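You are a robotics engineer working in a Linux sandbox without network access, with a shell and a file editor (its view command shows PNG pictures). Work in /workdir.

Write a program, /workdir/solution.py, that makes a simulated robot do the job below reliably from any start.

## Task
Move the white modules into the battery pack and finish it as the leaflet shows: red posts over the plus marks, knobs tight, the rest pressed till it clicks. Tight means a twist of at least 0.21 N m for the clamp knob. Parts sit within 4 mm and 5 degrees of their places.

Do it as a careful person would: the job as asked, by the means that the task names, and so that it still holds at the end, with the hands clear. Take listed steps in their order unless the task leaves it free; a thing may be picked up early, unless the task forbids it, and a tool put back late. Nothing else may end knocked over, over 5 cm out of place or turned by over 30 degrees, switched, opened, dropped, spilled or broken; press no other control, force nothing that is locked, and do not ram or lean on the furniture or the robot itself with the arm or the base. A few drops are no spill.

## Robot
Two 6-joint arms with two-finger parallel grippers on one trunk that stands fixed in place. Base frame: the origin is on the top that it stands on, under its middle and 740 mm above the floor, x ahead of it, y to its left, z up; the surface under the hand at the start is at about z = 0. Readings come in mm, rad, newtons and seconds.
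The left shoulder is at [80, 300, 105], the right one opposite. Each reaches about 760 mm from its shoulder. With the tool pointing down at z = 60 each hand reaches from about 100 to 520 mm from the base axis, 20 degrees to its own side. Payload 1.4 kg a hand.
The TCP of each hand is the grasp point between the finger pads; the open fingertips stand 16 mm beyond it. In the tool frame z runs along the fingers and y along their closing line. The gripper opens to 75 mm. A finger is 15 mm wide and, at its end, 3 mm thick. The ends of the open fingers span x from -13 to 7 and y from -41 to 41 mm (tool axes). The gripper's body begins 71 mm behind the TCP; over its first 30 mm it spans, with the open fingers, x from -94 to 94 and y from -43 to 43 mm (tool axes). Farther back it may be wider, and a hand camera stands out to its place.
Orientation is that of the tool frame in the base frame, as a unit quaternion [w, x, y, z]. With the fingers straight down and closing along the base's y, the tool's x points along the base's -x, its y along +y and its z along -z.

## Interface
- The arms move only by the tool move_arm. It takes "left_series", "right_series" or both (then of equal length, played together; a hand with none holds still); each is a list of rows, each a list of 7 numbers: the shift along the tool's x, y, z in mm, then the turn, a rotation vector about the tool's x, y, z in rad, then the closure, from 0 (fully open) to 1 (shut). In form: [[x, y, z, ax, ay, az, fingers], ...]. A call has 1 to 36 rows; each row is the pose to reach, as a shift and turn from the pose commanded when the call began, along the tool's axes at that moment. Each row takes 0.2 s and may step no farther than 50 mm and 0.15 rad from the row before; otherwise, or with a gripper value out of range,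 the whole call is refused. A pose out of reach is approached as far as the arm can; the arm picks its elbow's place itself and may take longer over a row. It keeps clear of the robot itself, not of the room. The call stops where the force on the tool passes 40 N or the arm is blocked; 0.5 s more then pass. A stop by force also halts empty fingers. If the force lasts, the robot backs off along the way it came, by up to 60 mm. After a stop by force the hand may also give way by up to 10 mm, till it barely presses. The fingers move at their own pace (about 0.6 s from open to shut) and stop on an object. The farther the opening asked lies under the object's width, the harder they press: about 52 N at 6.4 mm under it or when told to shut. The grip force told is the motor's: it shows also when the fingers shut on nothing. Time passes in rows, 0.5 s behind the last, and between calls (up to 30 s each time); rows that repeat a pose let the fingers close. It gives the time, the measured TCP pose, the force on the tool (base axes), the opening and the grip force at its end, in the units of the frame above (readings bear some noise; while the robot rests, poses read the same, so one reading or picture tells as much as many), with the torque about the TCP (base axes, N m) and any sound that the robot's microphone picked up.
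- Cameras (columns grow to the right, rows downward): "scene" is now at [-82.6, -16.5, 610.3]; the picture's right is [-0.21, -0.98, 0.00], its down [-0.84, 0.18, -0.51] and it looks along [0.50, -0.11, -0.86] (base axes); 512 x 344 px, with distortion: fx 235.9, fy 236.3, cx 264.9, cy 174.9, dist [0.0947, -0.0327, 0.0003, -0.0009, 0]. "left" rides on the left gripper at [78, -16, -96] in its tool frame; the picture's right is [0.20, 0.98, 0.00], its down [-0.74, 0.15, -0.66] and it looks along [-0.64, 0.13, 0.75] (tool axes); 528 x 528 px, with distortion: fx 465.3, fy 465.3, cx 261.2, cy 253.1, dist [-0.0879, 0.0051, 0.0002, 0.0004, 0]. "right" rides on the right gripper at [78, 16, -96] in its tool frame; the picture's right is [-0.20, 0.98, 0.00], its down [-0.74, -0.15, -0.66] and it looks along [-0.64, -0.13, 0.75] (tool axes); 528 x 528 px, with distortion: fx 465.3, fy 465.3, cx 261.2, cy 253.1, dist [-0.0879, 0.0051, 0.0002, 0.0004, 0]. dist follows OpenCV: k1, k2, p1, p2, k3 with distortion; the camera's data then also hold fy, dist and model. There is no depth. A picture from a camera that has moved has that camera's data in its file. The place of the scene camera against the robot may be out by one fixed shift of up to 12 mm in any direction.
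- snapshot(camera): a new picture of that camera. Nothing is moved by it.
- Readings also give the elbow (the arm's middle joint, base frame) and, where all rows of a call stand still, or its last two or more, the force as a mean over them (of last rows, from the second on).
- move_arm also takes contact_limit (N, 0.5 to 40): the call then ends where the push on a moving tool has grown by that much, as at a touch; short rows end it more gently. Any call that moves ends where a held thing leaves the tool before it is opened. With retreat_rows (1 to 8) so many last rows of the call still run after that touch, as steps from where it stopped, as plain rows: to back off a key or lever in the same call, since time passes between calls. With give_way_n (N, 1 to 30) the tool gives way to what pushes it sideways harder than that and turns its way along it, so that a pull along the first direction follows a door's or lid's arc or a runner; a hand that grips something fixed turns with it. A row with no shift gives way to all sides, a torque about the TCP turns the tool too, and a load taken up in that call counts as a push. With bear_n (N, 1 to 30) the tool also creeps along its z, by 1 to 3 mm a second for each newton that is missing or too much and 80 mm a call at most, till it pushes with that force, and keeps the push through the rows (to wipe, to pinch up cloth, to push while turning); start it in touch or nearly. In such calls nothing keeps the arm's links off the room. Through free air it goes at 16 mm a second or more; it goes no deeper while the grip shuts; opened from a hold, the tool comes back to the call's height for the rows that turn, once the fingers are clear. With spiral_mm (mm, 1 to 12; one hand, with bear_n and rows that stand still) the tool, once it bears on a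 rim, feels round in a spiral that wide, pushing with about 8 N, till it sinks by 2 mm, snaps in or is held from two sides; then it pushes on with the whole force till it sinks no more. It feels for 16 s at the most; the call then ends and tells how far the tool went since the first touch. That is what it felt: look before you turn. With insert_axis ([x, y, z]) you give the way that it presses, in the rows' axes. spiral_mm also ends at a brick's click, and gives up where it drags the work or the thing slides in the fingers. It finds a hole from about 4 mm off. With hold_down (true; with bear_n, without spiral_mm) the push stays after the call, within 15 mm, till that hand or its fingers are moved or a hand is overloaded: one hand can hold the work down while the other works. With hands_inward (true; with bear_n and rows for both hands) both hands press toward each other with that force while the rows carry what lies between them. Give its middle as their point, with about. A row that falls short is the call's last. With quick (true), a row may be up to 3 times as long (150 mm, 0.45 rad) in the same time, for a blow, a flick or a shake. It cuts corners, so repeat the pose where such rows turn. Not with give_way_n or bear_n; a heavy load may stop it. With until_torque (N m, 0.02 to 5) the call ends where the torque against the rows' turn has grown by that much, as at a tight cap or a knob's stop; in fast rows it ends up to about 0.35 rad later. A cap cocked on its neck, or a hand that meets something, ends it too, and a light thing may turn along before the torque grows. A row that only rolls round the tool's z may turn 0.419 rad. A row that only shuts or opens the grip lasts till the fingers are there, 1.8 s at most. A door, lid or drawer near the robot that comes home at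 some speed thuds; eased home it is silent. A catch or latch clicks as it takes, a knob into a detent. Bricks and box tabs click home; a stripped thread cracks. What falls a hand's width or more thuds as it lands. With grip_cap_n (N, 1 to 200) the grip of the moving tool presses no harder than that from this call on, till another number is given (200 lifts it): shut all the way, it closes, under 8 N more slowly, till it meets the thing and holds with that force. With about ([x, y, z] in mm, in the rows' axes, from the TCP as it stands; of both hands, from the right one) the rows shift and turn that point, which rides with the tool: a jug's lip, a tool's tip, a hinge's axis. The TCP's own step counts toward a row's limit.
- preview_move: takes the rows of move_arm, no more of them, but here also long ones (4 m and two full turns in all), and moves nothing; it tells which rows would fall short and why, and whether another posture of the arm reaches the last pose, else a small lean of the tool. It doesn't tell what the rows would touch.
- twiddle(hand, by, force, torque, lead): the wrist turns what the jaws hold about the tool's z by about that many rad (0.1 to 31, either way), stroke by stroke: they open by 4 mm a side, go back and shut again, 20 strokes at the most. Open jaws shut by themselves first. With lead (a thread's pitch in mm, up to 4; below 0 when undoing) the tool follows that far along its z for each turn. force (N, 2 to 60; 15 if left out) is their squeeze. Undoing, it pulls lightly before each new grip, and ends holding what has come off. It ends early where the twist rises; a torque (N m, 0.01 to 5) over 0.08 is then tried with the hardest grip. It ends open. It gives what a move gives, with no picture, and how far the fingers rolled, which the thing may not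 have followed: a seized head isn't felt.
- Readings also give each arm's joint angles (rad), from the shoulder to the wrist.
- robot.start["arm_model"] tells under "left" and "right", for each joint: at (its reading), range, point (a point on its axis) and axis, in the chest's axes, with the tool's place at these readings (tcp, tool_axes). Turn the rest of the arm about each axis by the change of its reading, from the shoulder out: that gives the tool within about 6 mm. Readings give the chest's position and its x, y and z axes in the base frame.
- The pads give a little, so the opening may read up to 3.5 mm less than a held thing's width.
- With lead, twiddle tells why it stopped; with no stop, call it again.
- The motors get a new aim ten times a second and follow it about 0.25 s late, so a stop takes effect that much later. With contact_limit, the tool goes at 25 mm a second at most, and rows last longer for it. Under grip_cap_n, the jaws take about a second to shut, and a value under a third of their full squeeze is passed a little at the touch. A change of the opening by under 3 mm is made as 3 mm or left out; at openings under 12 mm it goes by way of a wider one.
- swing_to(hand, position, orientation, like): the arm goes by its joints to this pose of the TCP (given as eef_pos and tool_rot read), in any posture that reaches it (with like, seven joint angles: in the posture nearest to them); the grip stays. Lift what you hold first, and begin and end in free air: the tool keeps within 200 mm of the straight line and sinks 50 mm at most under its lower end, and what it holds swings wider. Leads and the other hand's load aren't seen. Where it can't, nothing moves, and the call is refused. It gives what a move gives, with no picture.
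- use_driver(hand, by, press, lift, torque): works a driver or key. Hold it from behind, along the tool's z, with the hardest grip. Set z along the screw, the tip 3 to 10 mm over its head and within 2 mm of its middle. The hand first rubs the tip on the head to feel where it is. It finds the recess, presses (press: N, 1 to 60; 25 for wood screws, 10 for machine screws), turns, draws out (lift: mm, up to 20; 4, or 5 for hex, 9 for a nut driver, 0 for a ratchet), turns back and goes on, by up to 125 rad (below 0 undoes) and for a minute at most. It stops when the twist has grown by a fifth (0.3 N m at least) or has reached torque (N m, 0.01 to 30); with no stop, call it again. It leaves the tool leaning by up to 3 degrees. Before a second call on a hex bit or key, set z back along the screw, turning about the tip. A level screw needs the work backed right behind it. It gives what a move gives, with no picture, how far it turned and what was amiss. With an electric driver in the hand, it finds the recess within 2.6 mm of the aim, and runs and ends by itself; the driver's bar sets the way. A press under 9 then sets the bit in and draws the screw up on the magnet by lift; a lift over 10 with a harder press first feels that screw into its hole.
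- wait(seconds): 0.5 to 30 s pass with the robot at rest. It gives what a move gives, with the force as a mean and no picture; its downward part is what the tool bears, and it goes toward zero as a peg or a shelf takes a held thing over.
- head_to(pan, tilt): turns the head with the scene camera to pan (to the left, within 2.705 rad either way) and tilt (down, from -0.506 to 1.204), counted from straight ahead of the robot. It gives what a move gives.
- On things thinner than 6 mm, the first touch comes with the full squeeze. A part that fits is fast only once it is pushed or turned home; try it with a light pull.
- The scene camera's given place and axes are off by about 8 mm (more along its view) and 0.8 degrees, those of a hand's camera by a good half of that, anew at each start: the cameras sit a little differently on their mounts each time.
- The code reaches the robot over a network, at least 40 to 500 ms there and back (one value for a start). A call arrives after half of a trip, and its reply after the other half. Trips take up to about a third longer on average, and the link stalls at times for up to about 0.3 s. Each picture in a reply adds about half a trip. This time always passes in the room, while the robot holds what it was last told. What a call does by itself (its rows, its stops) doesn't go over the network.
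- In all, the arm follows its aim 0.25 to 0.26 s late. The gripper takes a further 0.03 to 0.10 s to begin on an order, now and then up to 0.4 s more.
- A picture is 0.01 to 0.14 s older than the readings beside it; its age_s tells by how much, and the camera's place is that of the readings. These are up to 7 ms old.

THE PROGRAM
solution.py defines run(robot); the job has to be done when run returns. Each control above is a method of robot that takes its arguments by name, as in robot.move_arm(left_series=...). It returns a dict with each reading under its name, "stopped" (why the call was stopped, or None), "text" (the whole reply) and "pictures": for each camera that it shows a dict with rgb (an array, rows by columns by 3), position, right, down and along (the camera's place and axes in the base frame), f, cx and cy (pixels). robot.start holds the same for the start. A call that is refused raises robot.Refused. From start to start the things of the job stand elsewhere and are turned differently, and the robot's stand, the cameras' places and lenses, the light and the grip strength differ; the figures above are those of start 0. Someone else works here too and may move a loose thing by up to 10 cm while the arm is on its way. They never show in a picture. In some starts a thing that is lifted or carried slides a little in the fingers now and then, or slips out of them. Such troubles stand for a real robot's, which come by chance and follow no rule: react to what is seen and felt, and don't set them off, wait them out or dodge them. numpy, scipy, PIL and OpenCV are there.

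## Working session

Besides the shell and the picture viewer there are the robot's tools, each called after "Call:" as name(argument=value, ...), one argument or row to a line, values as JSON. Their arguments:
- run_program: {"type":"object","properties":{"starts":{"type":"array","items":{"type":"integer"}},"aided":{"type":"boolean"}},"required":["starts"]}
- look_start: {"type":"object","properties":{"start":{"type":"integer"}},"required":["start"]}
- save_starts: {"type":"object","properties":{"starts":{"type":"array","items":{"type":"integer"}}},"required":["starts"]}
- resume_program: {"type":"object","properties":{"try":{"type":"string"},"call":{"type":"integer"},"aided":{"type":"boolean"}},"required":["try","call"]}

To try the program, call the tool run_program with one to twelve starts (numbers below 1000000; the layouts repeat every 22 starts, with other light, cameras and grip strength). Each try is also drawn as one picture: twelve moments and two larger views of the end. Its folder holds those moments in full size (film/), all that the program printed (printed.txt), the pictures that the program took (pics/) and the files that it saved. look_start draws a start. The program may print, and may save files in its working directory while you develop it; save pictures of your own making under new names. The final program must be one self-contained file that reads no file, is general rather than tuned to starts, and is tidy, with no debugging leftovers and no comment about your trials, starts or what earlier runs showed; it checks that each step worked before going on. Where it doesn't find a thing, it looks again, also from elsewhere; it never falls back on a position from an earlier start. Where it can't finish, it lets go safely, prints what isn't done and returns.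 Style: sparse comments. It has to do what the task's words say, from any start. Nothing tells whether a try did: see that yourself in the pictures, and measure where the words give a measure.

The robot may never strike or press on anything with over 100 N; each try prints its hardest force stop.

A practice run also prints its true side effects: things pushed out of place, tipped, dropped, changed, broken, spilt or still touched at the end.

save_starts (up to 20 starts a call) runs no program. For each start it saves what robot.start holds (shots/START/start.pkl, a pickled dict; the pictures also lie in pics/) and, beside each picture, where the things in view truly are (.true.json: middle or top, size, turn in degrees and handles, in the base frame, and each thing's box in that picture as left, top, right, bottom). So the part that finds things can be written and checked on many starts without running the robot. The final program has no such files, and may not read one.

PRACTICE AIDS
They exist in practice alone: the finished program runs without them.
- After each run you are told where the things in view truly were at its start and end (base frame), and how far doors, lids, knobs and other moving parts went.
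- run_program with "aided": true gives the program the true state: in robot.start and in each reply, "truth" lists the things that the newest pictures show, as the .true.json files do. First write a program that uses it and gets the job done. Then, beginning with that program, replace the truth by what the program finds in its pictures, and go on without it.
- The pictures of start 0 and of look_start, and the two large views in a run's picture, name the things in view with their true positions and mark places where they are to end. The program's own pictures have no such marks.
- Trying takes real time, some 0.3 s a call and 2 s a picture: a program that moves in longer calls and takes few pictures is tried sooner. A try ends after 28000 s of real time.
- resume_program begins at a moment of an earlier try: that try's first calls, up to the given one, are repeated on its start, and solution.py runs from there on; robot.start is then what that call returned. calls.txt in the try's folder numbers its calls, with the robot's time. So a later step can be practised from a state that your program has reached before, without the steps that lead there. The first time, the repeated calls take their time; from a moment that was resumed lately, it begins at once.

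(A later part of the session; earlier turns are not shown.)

Call:
run_program(
  starts=[127,128,130,131,132,133],
)

```text
start 127: the program ran to its end; ended at 2050 s after 787 calls; force stops 0; side effects: none; picture: runs/052_start127/film.png
truly, at the start (base frame, mm): pack chassis middle [310.0, 48.0, 42.0], turned -92.0 degrees; pack module middle [274.0, 302.0, 36.0], turned 87.0 degrees; pack module middle [301.0, 390.0, 36.0], turned -80.0 degrees; pack module middle [472.0, 293.0, 36.0], turned -100.0 degrees; pack module middle [514.0, 414.0, 36.0], turned -3.0 degrees; cooling spacer middle [481.0, -185.0, 47.0], turned -89.0 degrees; cooling spacer middle [482.0, -229.0, 47.0], turned -89.0 degrees; cooling spacer middle [482.0, -273.0, 47.0], turned -89.0 degrees; cooling spacer middle [483.0, -317.0, 47.0], turned -89.0 degrees; cooling spacer middle [483.0, -361.0, 47.0], turned -89.0 degrees; clamp frame middle [507.0, 34.0, 18.0], turned -94.0 degrees; clamp knob middle [275.0, -199.0, 15.0], turned -110.0 degrees; clamp knob middle [159.0, -442.0, 15.0], turned 91.0 degrees; busbar link middle [137.0, -49.0, 9.0], turned -60.0 degrees; busbar link middle [92.0, -154.0, 9.0], turned 55.0 degrees; busbar link middle [603.0, -277.0, 9.0], turned -21.0 degrees
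truly, at the end (base frame, mm): pack chassis middle [310.0, 48.0, 42.0], turned -92.0 degrees; pack module middle [335.0, 81.0, 46.0], turned 88.0 degrees; pack module middle [337.0, 147.0, 46.0], turned -92.0 degrees; pack module middle [333.0, 15.0, 46.0], turned -92.0 degrees; pack module middle [330.0, -52.0, 46.0], turned 88.0 degrees; cooling spacer middle [336.0, 113.0, 51.0], turned -92.0 degrees; cooling spacer middle [329.0, -85.0, 51.0], turned -92.0 degrees; cooling spacer middle [337.0, 179.0, 51.0], turned 88.0 degrees; cooling spacer middle [331.0, -20.0, 51.0], turned -92.0 degrees; cooling spacer middle [334.0, 47.0, 51.0], turned -91.0 degrees; clamp frame middle [335.0, 47.0, 72.0], turned -92.0 degrees; clamp knob middle [328.0, -112.0, 91.0], turned -104.0 degrees; clamp knob middle [339.0, 207.0, 91.0], turned -56.0 degrees; busbar link middle [291.0, 49.0, 80.0], turned -92.0 degrees; busbar link middle [379.0, 112.0, 80.0], turned 88.0 degrees; busbar link middle [374.0, -20.0, 80.0], turned 87.0 degrees
Mishap: the module is not where it was
Mishap: stopped in row 34 (left hand): the held thing left the tool
The pack is finished.
787 calls 1581s {'move_arm': 1177, 'head_to': 11, 'snapshot': 176, 'swing_to': 5}

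start 128: the program ran to its end; ended at 2162 s after 923 calls; force stops 0; side effects: none; picture: runs/052_start128/film.png
truly, at the start (base frame, mm): pack chassis middle [280.0, -127.0, 42.0], turned -91.0 degrees; pack module middle [249.0, 110.0, 36.0], turned -86.0 degrees; pack module middle [301.0, 200.0, 36.0], turned -87.0 degrees; pack module middle [460.0, 117.0, 36.0], turned -82.0 degrees; pack module middle [442.0, 203.0, 36.0], turned -98.0 degrees; cooling spacer middle [475.0, -364.0, 47.0], turned -91.0 degrees; cooling spacer middle [474.0, -408.0, 47.0], turned -91.0 degrees; cooling spacer middle [473.0, -452.0, 47.0], turned -91.0 degrees; cooling spacer middle [472.0, -496.0, 47.0], turned -91.0 degrees; cooling spacer middle [471.0, -540.0, 47.0], turned -91.0 degrees; clamp frame middle [500.0, -149.0, 18.0], turned -93.0 degrees; clamp knob middle [376.0, -580.0, 15.0], turned -176.0 degrees; clamp knob middle [247.0, -572.0, 15.0], turned -160.0 degrees; busbar link middle [226.0, -473.0, 9.0], turned 30.0 degrees; busbar link middle [316.0, -407.0, 9.0], turned 176.0 degrees; busbar link middle [454.0, -640.0, 9.0], turned 90.0 degrees
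truly, at the end (base frame, mm): pack chassis middle [280.0, -127.0, 42.0], turned -92.0 degrees; pack module middle [307.0, -28.0, 46.0], turned -91.0 degrees; pack module middle [302.0, -226.0, 46.0], turned 88.0 degrees; pack module middle [303.0, -160.0, 46.0], turned -91.0 degrees; pack module middle [305.0, -94.0, 46.0], turned 88.0 degrees; cooling spacer middle [301.0, -259.0, 51.0], turned -91.0 degrees; cooling spacer middle [306.0, -62.0, 51.0], turned -91.0 degrees; cooling spacer middle [303.0, -194.0, 51.0], turned -91.0 degrees; cooling spacer middle [304.0, -128.0, 51.0], turned -91.0 degrees; cooling spacer middle [308.0, 5.0, 51.0], turned -91.0 degrees; clamp frame middle [305.0, -127.0, 72.0], turned -92.0 degrees; clamp knob middle [308.0, 32.0, 91.0], turned 151.0 degrees; clamp knob middle [300.0, -288.0, 91.0], turned -158.0 degrees; busbar link middle [345.0, -195.0, 80.0], turned -91.0 degrees; busbar link middle [261.0, -127.0, 80.0], turned -92.0 degrees; busbar link middle [349.0, -63.0, 80.0], turned -91.0 degrees
Mishap: stopped in row 15 (left hand): the held thing left the tool
Mishap: stopped in row 6 (right hand): the held thing left the tool
Mishap: stopped in row 13 (right hand): the held thing left the tool
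Mishap: the fingers do not get round the busbar link
The pack is finished.
923 calls 1686s {'move_arm': 1265, 'head_to': 9, 'snapshot': 176, 'swing_to': 5}

start 130: the program ran to its end; ended at 1897 s after 788 calls; force stops 0; side effects: none; picture: runs/052_start130/film.png
truly, at the start (base frame, mm): pack chassis middle [333.0, 48.0, 42.0], turned -90.0 degrees; pack module middle [227.0, 301.0, 36.0], turned -66.0 degrees; pack module middle [355.0, 401.0, 36.0], turned 100.0 degrees; pack module middle [376.0, 300.0, 36.0], turned -119.0 degrees; pack module middle [526.0, 409.0, 36.0], turned 51.0 degrees; cooling spacer middle [460.0, -168.0, 47.0], turned -80.0 degrees; cooling spacer middle [467.0, -211.0, 47.0], turned -80.0 degrees; cooling spacer middle [475.0, -254.0, 47.0], turned -80.0 degrees; cooling spacer middle [482.0, -298.0, 47.0], turned -80.0 degrees; cooling spacer middle [489.0, -341.0, 47.0], turned -80.0 degrees; clamp frame middle [492.0, 66.0, 18.0], turned -91.0 degrees; clamp knob middle [189.0, -164.0, 15.0], turned -46.0 degrees; busbar link middle [168.0, 107.0, 9.0], turned 36.0 degrees; busbar link middle [275.0, -289.0, 9.0], turned -87.0 degrees; busbar link middle [441.0, -458.0, 9.0], turned -85.0 degrees; terminal cap middle [572.0, -289.0, 11.0], turned 38.0 degrees
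truly, at the end (base frame, mm): pack chassis middle [333.0, 48.0, 42.0], turned -90.0 degrees; pack module middle [357.0, 14.0, 46.0], turned -90.0 degrees; pack module middle [357.0, 80.0, 46.0], turned 90.0 degrees; pack module middle [357.0, 147.0, 46.0], turned -90.0 degrees; pack module middle [357.0, -51.0, 46.0], turned 90.0 degrees; cooling spacer middle [357.0, 180.0, 51.0], turned -91.0 degrees; cooling spacer middle [356.0, 113.0, 51.0], turned -89.0 degrees; cooling spacer middle [358.0, 47.0, 51.0], turned -89.0 degrees; cooling spacer middle [358.0, -85.0, 51.0], turned -90.0 degrees; cooling spacer middle [358.0, -19.0, 51.0], turned -90.0 degrees; clamp frame middle [358.0, 47.0, 72.0], turned -90.0 degrees; clamp knob middle [357.0, -112.0, 91.0], turned -42.0 degrees; clamp knob middle [357.0, 208.0, 91.0], turned -112.0 degrees; busbar link middle [314.0, 48.0, 80.0], turned -90.0 degrees; busbar link middle [400.0, -18.0, 80.0], turned -90.0 degrees; busbar link middle [400.0, 114.0, 80.0], turned 90.0 degrees
The pack is finished.
788 calls 1486s {'move_arm': 1113, 'head_to': 11, 'snapshot': 161, 'swing_to': 5}

start 131: the program ran to its end; ended at 2116 s after 868 calls; force stops 0; side effects: none; picture: runs/052_start131/film.png
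truly, at the start (base frame, mm): pack chassis middle [334.0, 259.0, 42.0], turned -93.0 degrees; pack module middle [242.0, 559.0, 36.0], turned 90.0 degrees; pack module middle [155.0, 407.0, 36.0], turned 44.0 degrees; pack module middle [144.0, 732.0, 36.0], turned 178.0 degrees; cooling spacer middle [534.0, -12.0, 47.0], turned -110.0 degrees; cooling spacer middle [519.0, -53.0, 47.0], turned -110.0 degrees; cooling spacer middle [504.0, -95.0, 47.0], turned -110.0 degrees; cooling spacer middle [489.0, -136.0, 47.0], turned -110.0 degrees; cooling spacer middle [474.0, -177.0, 47.0], turned -110.0 degrees; clamp frame middle [493.0, 251.0, 18.0], turned -92.0 degrees; clamp knob middle [192.0, 71.0, 15.0], turned 40.0 degrees; clamp knob middle [146.0, -167.0, 15.0], turned -21.0 degrees; busbar link middle [309.0, -146.0, 9.0], turned 165.0 degrees; busbar link middle [463.0, -282.0, 9.0], turned -165.0 degrees; busbar link middle [359.0, -55.0, 9.0], turned -92.0 degrees; terminal cap middle [366.0, -239.0, 11.0], turned 26.0 degrees
truly, at the end (base frame, mm): pack chassis middle [333.0, 259.0, 42.0], turned -93.0 degrees; pack module middle [362.0, 356.0, 46.0], turned -94.0 degrees; pack module middle [353.0, 159.0, 46.0], turned 87.0 degrees; pack module middle [356.0, 225.0, 46.0], turned -93.0 degrees; pack module middle [359.0, 291.0, 46.0], turned 87.0 degrees; cooling spacer middle [364.0, 389.0, 51.0], turned -94.0 degrees; cooling spacer middle [350.0, 125.0, 51.0], turned -94.0 degrees; cooling spacer middle [354.0, 191.0, 51.0], turned -93.0 degrees; cooling spacer middle [361.0, 323.0, 51.0], turned 87.0 degrees; cooling spacer middle [357.0, 257.0, 51.0], turned -93.0 degrees; clamp frame middle [358.0, 258.0, 72.0], turned -93.0 degrees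; clamp knob middle [349.0, 98.0, 91.0], turned -145.0 degrees; busbar link middle [404.0, 321.0, 80.0], turned -93.0 degrees; busbar link middle [314.0, 260.0, 80.0], turned 87.0 degrees; busbar link middle [397.0, 189.0, 80.0], turned -93.0 degrees; terminal cap middle [320.0, 359.0, 82.0], turned -124.0 degrees
Mishap: the busbar link is not where it was
Mishap: the service plug has shifted in the fingers
Mishap: no way was found for the service plug
Mishap: the service plug is not where it was
Mishap: the service plug is not where it was
Mishap: the service plug is not where it was
The pack is finished.
868 calls 1665s {'move_arm': 1225, 'head_to': 11, 'snapshot': 172, 'swing_to': 3}

start 132: the program ran to its end; ended at 1697 s after 729 calls; force stops 0; side effects: none; picture: runs/052_start132/film.png
truly, at the start (base frame, mm): pack chassis middle [293.0, -150.0, 42.0], turned 95.0 degrees; pack module middle [167.0, 98.0, 36.0], turned -110.0 degrees; pack module middle [284.0, 208.0, 36.0], turned -100.0 degrees; pack module middle [427.0, 112.0, 36.0], turned -103.0 degrees; pack module middle [636.0, 200.0, 36.0], turned -49.0 degrees; cooling spacer middle [449.0, -369.0, 47.0], turned -94.0 degrees; cooling spacer middle [446.0, -413.0, 47.0], turned -94.0 degrees; cooling spacer middle [443.0, -457.0, 47.0], turned -94.0 degrees; cooling spacer middle [441.0, -501.0, 47.0], turned -94.0 degrees; cooling spacer middle [438.0, -545.0, 47.0], turned -94.0 degrees; clamp frame middle [477.0, -137.0, 18.0], turned -97.0 degrees; clamp knob middle [348.0, -430.0, 15.0], turned 135.0 degrees; clamp knob middle [306.0, -609.0, 15.0], turned 11.0 degrees; busbar link middle [395.0, -650.0, 9.0], turned -166.0 degrees; busbar link middle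 [250.0, -429.0, 9.0], turned -180.0 degrees; busbar link middle [604.0, -516.0, 9.0], turned 148.0 degrees
truly, at the end (base frame, mm): pack chassis middle [293.0, -150.0, 42.0], turned 95.0 degrees; pack module middle [271.0, -185.0, 46.0], turned -85.0 degrees; pack module middle [265.0, -118.0, 46.0], turned 95.0 degrees; pack module middle [260.0, -53.0, 46.0], turned -85.0 degrees; pack module middle [277.0, -251.0, 46.0], turned 95.0 degrees; cooling spacer middle [280.0, -283.0, 51.0], turned -85.0 degrees; cooling spacer middle [275.0, -217.0, 51.0], turned -85.0 degrees; cooling spacer middle [258.0, -19.0, 51.0], turned -85.0 degrees; cooling spacer middle [269.0, -152.0, 51.0], turned -85.0 degrees; cooling spacer middle [264.0, -85.0, 51.0], turned -85.0 degrees; clamp frame middle [268.0, -153.0, 72.0], turned -85.0 degrees; clamp knob middle [282.0, -311.0, 91.0], turned 164.0 degrees; clamp knob middle [256.0, 8.0, 91.0], turned -40.0 degrees; busbar link middle [312.0, -148.0, 80.0], turned -85.0 degrees; busbar link middle [231.0, -221.0, 80.0], turned -85.0 degrees; busbar link middle [221.0, -89.0, 80.0], turned -86.0 degrees
Mishap: stopped in row 5 (left hand): the held thing left the tool
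The pack is finished.
729 calls 1400s {'move_arm': 1055, 'head_to': 11, 'snapshot': 140, 'swing_to': 4}

start 133: the program ran to its end; ended at 2108 s after 836 calls; force stops 0; side effects: none; picture: runs/052_start133/film.png
truly, at the start (base frame, mm): pack chassis middle [328.0, -159.0, 42.0], turned -91.0 degrees; pack module middle [308.0, 89.0, 36.0], turned -72.0 degrees; pack module middle [315.0, 202.0, 36.0], turned -103.0 degrees; pack module middle [157.0, 26.0, 36.0], turned 47.0 degrees; pack module middle [574.0, 156.0, 36.0], turned 141.0 degrees; cooling spacer middle [486.0, -397.0, 47.0], turned -90.0 degrees; cooling spacer middle [487.0, -441.0, 47.0], turned -90.0 degrees; cooling spacer middle [487.0, -485.0, 47.0], turned -90.0 degrees; cooling spacer middle [487.0, -529.0, 47.0], turned -90.0 degrees; cooling spacer middle [488.0, -573.0, 47.0], turned -90.0 degrees; clamp frame middle [496.0, -180.0, 18.0], turned -88.0 degrees; clamp knob middle [256.0, -517.0, 15.0], turned 104.0 degrees; clamp knob middle [304.0, -583.0, 15.0], turned 18.0 degrees; busbar link middle [73.0, -580.0, 9.0], turned 31.0 degrees; busbar link middle [278.0, -421.0, 9.0], turned 32.0 degrees; busbar link middle [380.0, -435.0, 9.0], turned -118.0 degrees
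truly, at the end (base frame, mm): pack chassis middle [328.0, -159.0, 42.0], turned -91.0 degrees; pack module middle [352.0, -192.0, 46.0], turned -91.0 degrees; pack module middle [350.0, -258.0, 46.0], turned 89.0 degrees; pack module middle [353.0, -60.0, 46.0], turned -91.0 degrees; pack module middle [352.0, -125.0, 46.0], turned 89.0 degrees; cooling spacer middle [350.0, -290.0, 51.0], turned -91.0 degrees; cooling spacer middle [353.0, -93.0, 51.0], turned -91.0 degrees; cooling spacer middle [352.0, -225.0, 51.0], turned -91.0 degrees; cooling spacer middle [353.0, -158.0, 51.0], turned -91.0 degrees; cooling spacer middle [354.0, -27.0, 51.0], turned -90.0 degrees; clamp frame middle [351.0, -159.0, 72.0], turned -91.0 degrees; clamp knob middle [349.0, -319.0, 91.0], turned -151.0 degrees; clamp knob middle [355.0, 1.0, 91.0], turned -77.0 degrees; busbar link middle [394.0, -226.0, 80.0], turned -92.0 degrees; busbar link middle [396.0, -94.0, 80.0], turned 89.0 degrees; busbar link middle [309.0, -158.0, 80.0], turned 90.0 degrees
Mishap: the cooling spacer does not sit in its place
Mishap: the cell monitor is not where it was
The pack is finished.
836 calls 1611s {'move_arm': 1197, 'head_to': 11, 'snapshot': 171, 'swing_to': 2}
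```

```bash
cd /workdir; ls; ls -d 052* runs/052* 2>/dev/null; cat cfg.json
```

```text
__pycache__
allq.npy
bound.pkl
bound2.pkl
bound3.pkl
cfg.json
colours.pkl
crop.py
dev.py
devw.py
e1.py
e2.py
ed.py
ends.py
exp1.py
exp2.py
exp3.py
exp4.py
exp5.py
exp6.py
final.py
fitgeo.py
fits
fitshow.py
kin.pkl
kin0.py
mk.sh
mkfinal.py
mkfits.py
mont.py
mounts.pkl
o1.txt
o2.txt
parts0.py
pics
plot.py
pv.py
rp.py
runs
s0.txt
s0_old.txt
s1.txt
s1_old.txt
session.pkl
shots
show.py
sim.py
sol_old.py
solution.py
src
src_v29
src_v33
src_v36
src_v37
src_v38
src_v39
src_v45
src_v48
stack.py
start0
t1.py
t10.py
t100.py
t101.py
t102.py
t11.py
t12.py
t13.py
t14.py
t15.py
t16.py
t17.py
t18.py
t2.py
t20.py
t21.py
t22.py
t23.py
t24.py
t25.py
t26.py
t27.py
t28.py
t29.py
t3.py
t30.py
t31.py
t32.py
t33.py
t34.py
t35.py
t36.py
t37.py
t38.py
t39.py
t4.py
t40.py
t41.py
t42.py
t43.py
t44.py
t45.py
t46.py
t47.py
t48.py
t49.py
t5.py
t50.py
t51.py
t52.py
t53.py
t54.py
t6.py
t60.py
t61.py
t62.py
t63.py
t64.py
t65.py
t66.py
t67.py
t68.py
t69.py
t7.py
t70.py
t71.py
t72.py
t73.py
t74.py
t75.py
t76.py
t77.py
t78.py
t79.py
t8.py
t80.py
t81.py
t82.py
t83.py
t84.py
t85.py
t86.py
t87.py
t88.py
t89.py
t9.py
t90.py
t91.py
t92.py
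t93.py
t94.py
t95.py
t96.py
t97.py
t98.py
t99.py
v
x_explore_old.py
runs/052_start127
runs/052_start128
runs/052_start130
runs/052_start131
runs/052_start132
runs/052_start133
{}
```

```bash
cd /workdir; for r in runs/052_start*; do echo == $r; ls $r | grep -v ck_ | tr '\n' ' '; echo; cat $r/printed.txt | tail -20; done
```

```text
== runs/052_start127
calls.txt dbg.txt film film.png lags.pkl log.pkl pics printed.txt solution.py 
Mishap: the module is not where it was
Mishap: stopped in row 34 (left hand): the held thing left the tool
The pack is finished.
787 calls 1581s {'move_arm': 1177, 'head_to': 11, 'snapshot': 176, 'swing_to': 5}
== runs/052_start128
calls.txt dbg.txt film film.png lags.pkl log.pkl pics printed.txt solution.py 
Mishap: stopped in row 15 (left hand): the held thing left the tool
Mishap: stopped in row 6 (right hand): the held thing left the tool
Mishap: stopped in row 13 (right hand): the held thing left the tool
Mishap: the fingers do not get round the busbar link
The pack is finished.
923 calls 1686s {'move_arm': 1265, 'head_to': 9, 'snapshot': 176, 'swing_to': 5}
== runs/052_start130
calls.txt dbg.txt film film.png lags.pkl log.pkl pics printed.txt solution.py 
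The pack is finished.
788 calls 1486s {'move_arm': 1113, 'head_to': 11, 'snapshot': 161, 'swing_to': 5}
== runs/052_start131
calls.txt dbg.txt film film.png lags.pkl log.pkl pics printed.txt solution.py 
Mishap: the busbar link is not where it was
Mishap: the service plug has shifted in the fingers
Mishap: no way was found for the service plug
Mishap: the service plug is not where it was
Mishap: the service plug is not where it was
Mishap: the service plug is not where it was
The pack is finished.
868 calls 1665s {'move_arm': 1225, 'head_to': 11, 'snapshot': 172, 'swing_to': 3}
== runs/052_start132
calls.txt dbg.txt film film.png lags.pkl log.pkl pics printed.txt solution.py 
Mishap: stopped in row 5 (left hand): the held thing left the tool
The pack is finished.
729 calls 1400s {'move_arm': 1055, 'head_to': 11, 'snapshot': 140, 'swing_to': 4}
== runs/052_start133
calls.txt dbg.txt film film.png lags.pkl log.pkl pics printed.txt solution.py 
Mishap: the cooling spacer does not sit in its place
Mishap: the cell monitor is not where it was
The pack is finished.
836 calls 1611s {'move_arm': 1197, 'head_to': 11, 'snapshot': 171, 'swing_to': 2}
```

```bash
cd /workdir; export OMP_NUM_THREADS=1 OPENBLAS_NUM_THREADS=1; python mkfinal.py; wc final.py; cat mkfinal.py; cat src/z_final.py; cat src/x_run.py
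```

```text
2857 lines; leftovers: []
  2856  18575 147275 final.py
import glob,re,py_compile
text=''.join(open(f).read() for f in sorted(glob.glob('/workdir/src/[a-w]_*.py'))+['/workdir/src/z_final.py'])
lines=[l for l in text.split('\n') if not l.rstrip().endswith('#dbg')]
out='\n'.join(lines)
open('/workdir/final.py','w').write(out)
py_compile.compile('/workdir/final.py',doraise=True)
print(len(lines),'lines; leftovers:',[l for l in lines if re.search(r'dbg|CFG|LAGS|SPENT|last_merit|open\(|pickle',l)])


def run(robot):
    job = Job(robot)
    try:
        job.work()
    except Exception as error:
        print("Stopped:", error)
    job.finish()
def run(robot):
    robot=LOG[0]=Log(robot);t0=time.time()
    try:
        if robot.start['t']>0:
            job=load('/workdir/runs/%s/ck_%d.pkl'%tuple(CFG['from']),robot);robot.base=CFG['from'][1]
            fresh=Job(robot)
            for k,v in vars(fresh).items(): job.__dict__.setdefault(k,v)
            for h in HANDS:
                for k,v in vars(fresh.arms[h]).items(): job.arms[h].__dict__.setdefault(k,v)
            for a,b in zip(sum(job.steps,[]),sum(fresh.steps,[])): a.__dict__.update({k:v for k,v in vars(b).items() if k not in ('thing','fast','turns','meant')});a.__dict__.setdefault('turns',0);a.__dict__.setdefault('fast',a.thing is not None)
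            job.eyes.__dict__.setdefault('last_seen',{})
            for t in job.world.things: t.__dict__.setdefault('setbacks',0)
        else: job=Job(robot)
        if CFG.get('exp'): exec(open('/workdir/'+CFG['exp']).read(),dict(globals(),job=job,robot=robot))
        else: job.work();job.finish()
    except Enough: pass
    except Exception: dbg(''.join(l for l in traceback.format_exc().splitlines(True) if l.startswith('  File') or not l.startswith(' '))); print(traceback.format_exc().splitlines()[-1])
    print(robot.n,'calls %.0fs'%(time.time()-t0),{k:int(v) for k,v in SPENT.items()})
    dump(job,'ck_end.pkl')
    robot.save()
```

```bash
cd /workdir; for r in runs/052_start131 runs/052_start133 runs/052_start128; do echo == $r; grep -nE 'TROUBLE|KEYS|BASE NOT|NOT SEEN|sits|proud|File|perched|OPENING|LETDOWN|DISPROVED' $r/dbg.txt | cut -c1-220; done
```

```text
== runs/052_start131
201:530 KEYS {'heard': 'snap'}
213:556 KEYS {'heard': 'snap'}
225:584 perched busbar link 0.38 [120.6 -85.6   9.4] [-0.1 -0.2  1. ] []
227:584 TROUBLE the busbar link is not where it was
248:609 KEYS {'heard': 'snap'}
257:631 KEYS {'heard': 'snap'}
273:674 KEYS {'heard': 'snap'}
297:737 KEYS {'heard': 'snap'}
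307:756 TROUBLE the service plug has shifted in the fingers
311:765 TROUBLE no way was found for the service plug
316:774 DISPROVED service plug [ 248.2 -157.7   16. ]
317:774 perched service plug 0.53 [ 253.4 -139.4    7.5] [-0.  -1.   0.2] []
319:774 TROUBLE the service plug is not where it was
324:782 DISPROVED service plug [ 248.4 -157.6   16.1]
325:782 perched service plug 0.39 [ 257.6 -135.9   10.1] [-0.1 -1.   0.1] []
327:782 TROUBLE the service plug is not where it was
332:790 DISPROVED service plug [ 248.4 -157.6   16.2]
333:790 perched service plug 0.57 [ 256.1 -137.8    7.6] [-0.  -1.   0.1] []
335:790 TROUBLE the service plug is not where it was
363:859 KEYS {'heard': 'snap'}
366:864 sits [3.2 0.2 -5.1 | 0.2 0.1 0.3]
367:864 NOT SEEN SEATED
368:866 sits [0.5 -0.0 -2.0 | -1.5 -0.4 -0.7]
== runs/052_start133
102:282 sits [3.1 -9.7 3.4 | -1.7 -3.3 -0.6]
103:282 NOT SEEN SEATED
104:284 sits [3.0 -9.8 4.7 | -3.7 -0.3 -0.6]
105:284 NOT SEEN SEATED
106:286 sits [1.9 -7.9 3.1 | -3.3 -2.9 0.9]
107:286 TROUBLE the cooling spacer does not sit in its place
213:589 KEYS {'heard': 'snap'}
226:616 KEYS {'heard': 'snap'}
238:640 KEYS {'heard': 'snap'}
248:662 KEYS {'heard': 'snap'}
256:681 KEYS {'heard': 'snap'}
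270:711 TROUBLE the cell monitor is not where it was
289:756 KEYS {'heard': 'snap'}
316:827 KEYS {'heard': 'snap'}
319:832 sits [-2.4 0.2 -3.1 | 0.1 0.8 -1.0]
320:832 NOT SEEN SEATED
321:834 sits [-1.7 1.9 -2.3 | 0.7 0.3 -1.1]
== runs/052_start128
34:109 KEYS {'heard': 'thud'}
35:110 TROUBLE stopped in row 15 (left hand): the held thing left the tool
44:127 TROUBLE stopped in row 6 (right hand): the held thing left the tool
46:133 perched module 0.21 [305.6 101.1  31.6] [-0. -0.  1.] [module]
215:569 KEYS {'heard': 'snap'}
227:593 KEYS {'heard': 'snap'}
236:610 TROUBLE stopped in row 13 (right hand): the held thing left the tool
257:645 LETDOWN 12.1 14.8
264:669 TROUBLE the fingers do not get round the busbar link
292:701 LETDOWN 2.2 4.4
319:729 KEYS {'heard': 'snap'}
328:749 KEYS {'heard': 'snap'}
338:773 KEYS {'heard': 'snap'}
364:841 KEYS {'heard': 'snap'}
391:915 KEYS {'heard': 'snap'}
```

View /workdir/runs/052_start131/film.png

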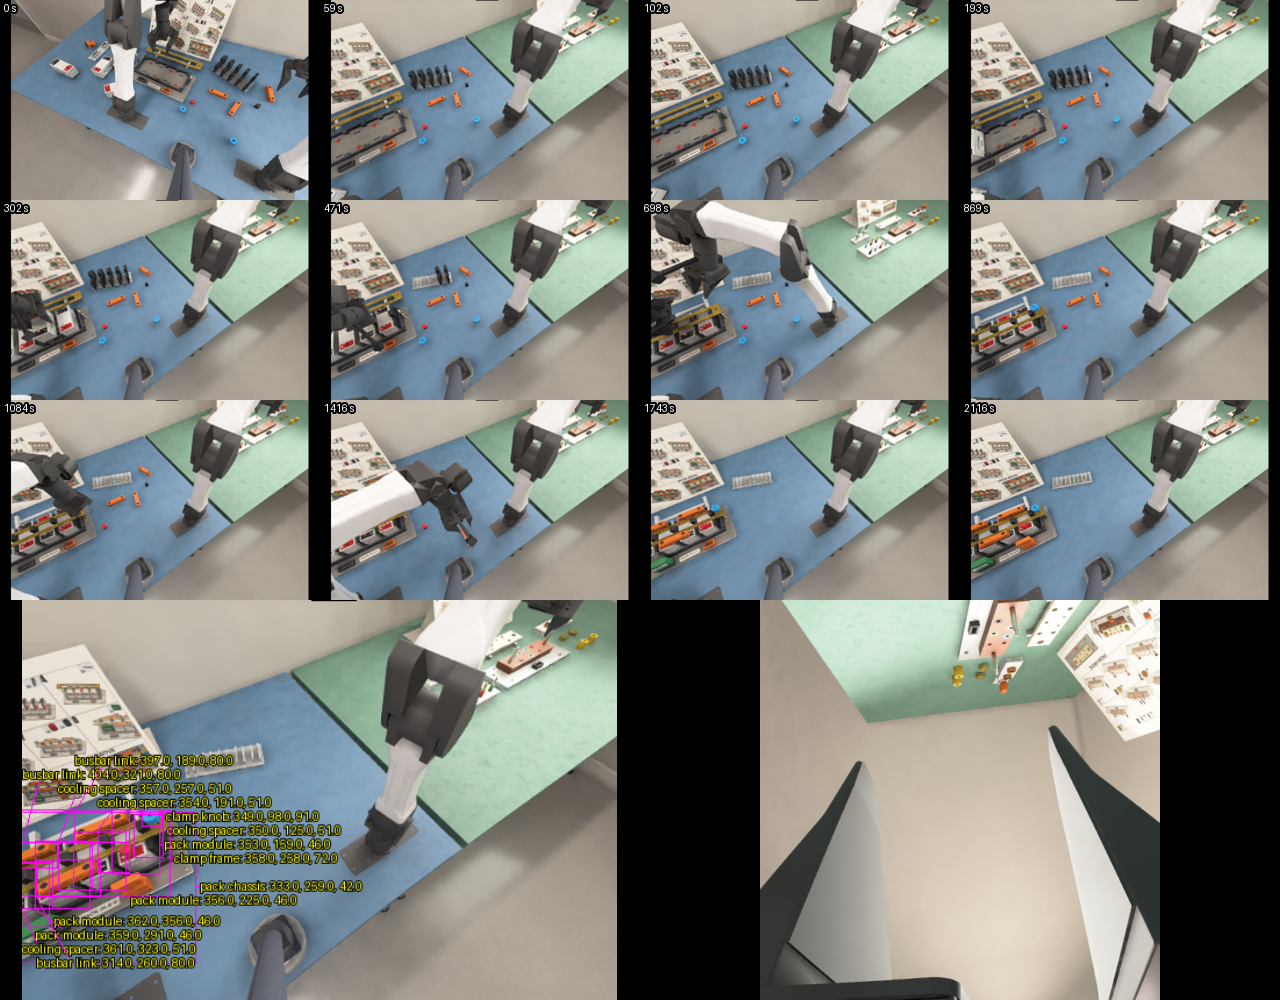

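```bash
cd /workdir; sed -n 296,368p runs/052_start131/dbg.txt | cut -c1-260
```

```text
736 press 8 [265.3 335.4  62.3] []
737 KEYS {'heard': 'snap'}
737 press 12 [265.3 336.2  61.1] ['snap']
741 ---
741 costs [29.9]
741 pick service plug left lean 46 gap 75 [350. 782.  16.] MAKESHIFT [ 0. -6. 22.] 24
751 at grasp [1.3 -0.6 0.5 | 0.3 0.1 -0.1] gap 44.0 42.1
753 load 0.34 [-0.4 3.6 0.8 | -7.1 0.5 -7.9]
753 ---
753 put service plug None lean 47 [452.9  33.2  17.2]
756 load 0.52 [5.5 -0.3 1.0 | 0.1 6.9 -1.4]
756 TROUBLE the service plug has shifted in the fingers
757 ---
757 put service plug None lean 29 [ 252.  -164.7   10.8]
762 over [-1.5 -1.9 2.9 | 0.4 -0.0 0.2] down [-4.1 6.4 1.9 | 0.8 0.1 1.0] []
765 TROUBLE no way was found for the service plug
766 ---
770 search ['service plug'] [ 250. -160.    0.]
770 costs [8.1]
771 pick service plug left lean 49 gap 62 [ 248.2 -157.7   16. ] 
774 DISPROVED service plug [ 248.2 -157.7   16. ]
774 perched service plug 0.53 [ 253.4 -139.4    7.5] [-0.  -1.   0.2] []
774 sees False False [0.0 0.0 0.0 | 0.0 0.0 0.0]
774 TROUBLE the service plug is not where it was
775 ---
778 search ['service plug'] [ 250. -140.    0.]
778 costs [10.3]
779 pick service plug left lean 39 gap 68 [ 248.4 -157.6   16.1] 
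782 DISPROVED service plug [ 248.4 -157.6   16.1]
782 perched service plug 0.39 [ 257.6 -135.9   10.1] [-0.1 -1.   0.1] []
782 sees False False [0.0 0.0 0.0 | 0.0 0.0 0.0]
782 TROUBLE the service plug is not where it was
783 ---
786 search ['service plug'] [ 250. -140.    0.]
786 costs [11.8]
787 pick service plug left lean 49 gap 62 [ 248.4 -157.6   16.2] 
790 DISPROVED service plug [ 248.4 -157.6   16.2]
790 perched service plug 0.57 [ 256.1 -137.8    7.6] [-0.  -1.   0.1] []
790 sees False False [0.0 0.0 0.0 | 0.0 0.0 0.0]
790 TROUBLE the service plug is not where it was
791 ---
794 search ['service plug'] [ 260. -140.    0.]
794 costs [12.1]
794 pick service plug right lean 3 gap 62 [ 248.5 -157.6   16.1] 
802 at grasp [0.6 -0.5 0.3 | 0.2 0.2 -0.0] gap 41.0 42.1
804 ---
804 put service plug None lean 4 [352.9 -93.2  17.2]
809 over [1.8 -5.4 -0.8 | 0.1 -0.1 0.0] down [-3.2 1.1 1.2 | 0.1 -0.1 0.7] []
812 ---
812 costs [9.1]
812 pick service plug right lean 46 gap 68 [350.4 -95.5  17.2] 
821 at grasp [-0.5 0.9 -0.9 | -0.2 0.0 0.1] gap 47.0 47.5
823 ---
823 put service plug None lean 53 [300. -10.   0.]
829 helper 0.64 [1.0 0.6 0.1 | 0.1 -0.2 -0.0]
830 over [-0.1 -0.3 6.6 | -0.2 -0.0 0.1] down [-1.4 0.5 -1.3 | 0.4 0.3 -0.1] []
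834 ---
834 costs [0.0]
836 pick service plug left lean 0 gap 37 [298.3  -9.9   0. ] 
844 at grasp [-0.6 0.4 -0.9 | 0.4 -0.1 0.2] gap 15.0 16.8
846 ---
846 put service plug [ 75. -94.  12.] lean 0 [258.  187.4  11.8]
849 load 0.64 [-1.2 0.4 3.8 | 0.1 1.3 0.1]
853 helper 0.62 [-4.6 0.6 5.4 | 0.5 -0.5 -0.6]
856 over [-0.3 -0.4 11.9 | -0.1 0.0 0.1] down [-0.3 0.7 4.6 | 0.3 0.5 -0.3] []
857 press 8 [257.2 184.2  71.9] []
858 press 12 [257.3 184.7  70.9] []
859 KEYS {'heard': 'snap'}
859 press 16 [257.2 185.   66.3] ['snap']
864 sees True 0.53 [0.2 -2.8 -4.7 | -0.1 -0.3 0.2]
864 sits [3.2 0.2 -5.1 | 0.2 0.1 0.3]
864 NOT SEEN SEATED
866 sits [0.5 -0.0 -2.0 | -1.5 -0.4 -0.7]
```

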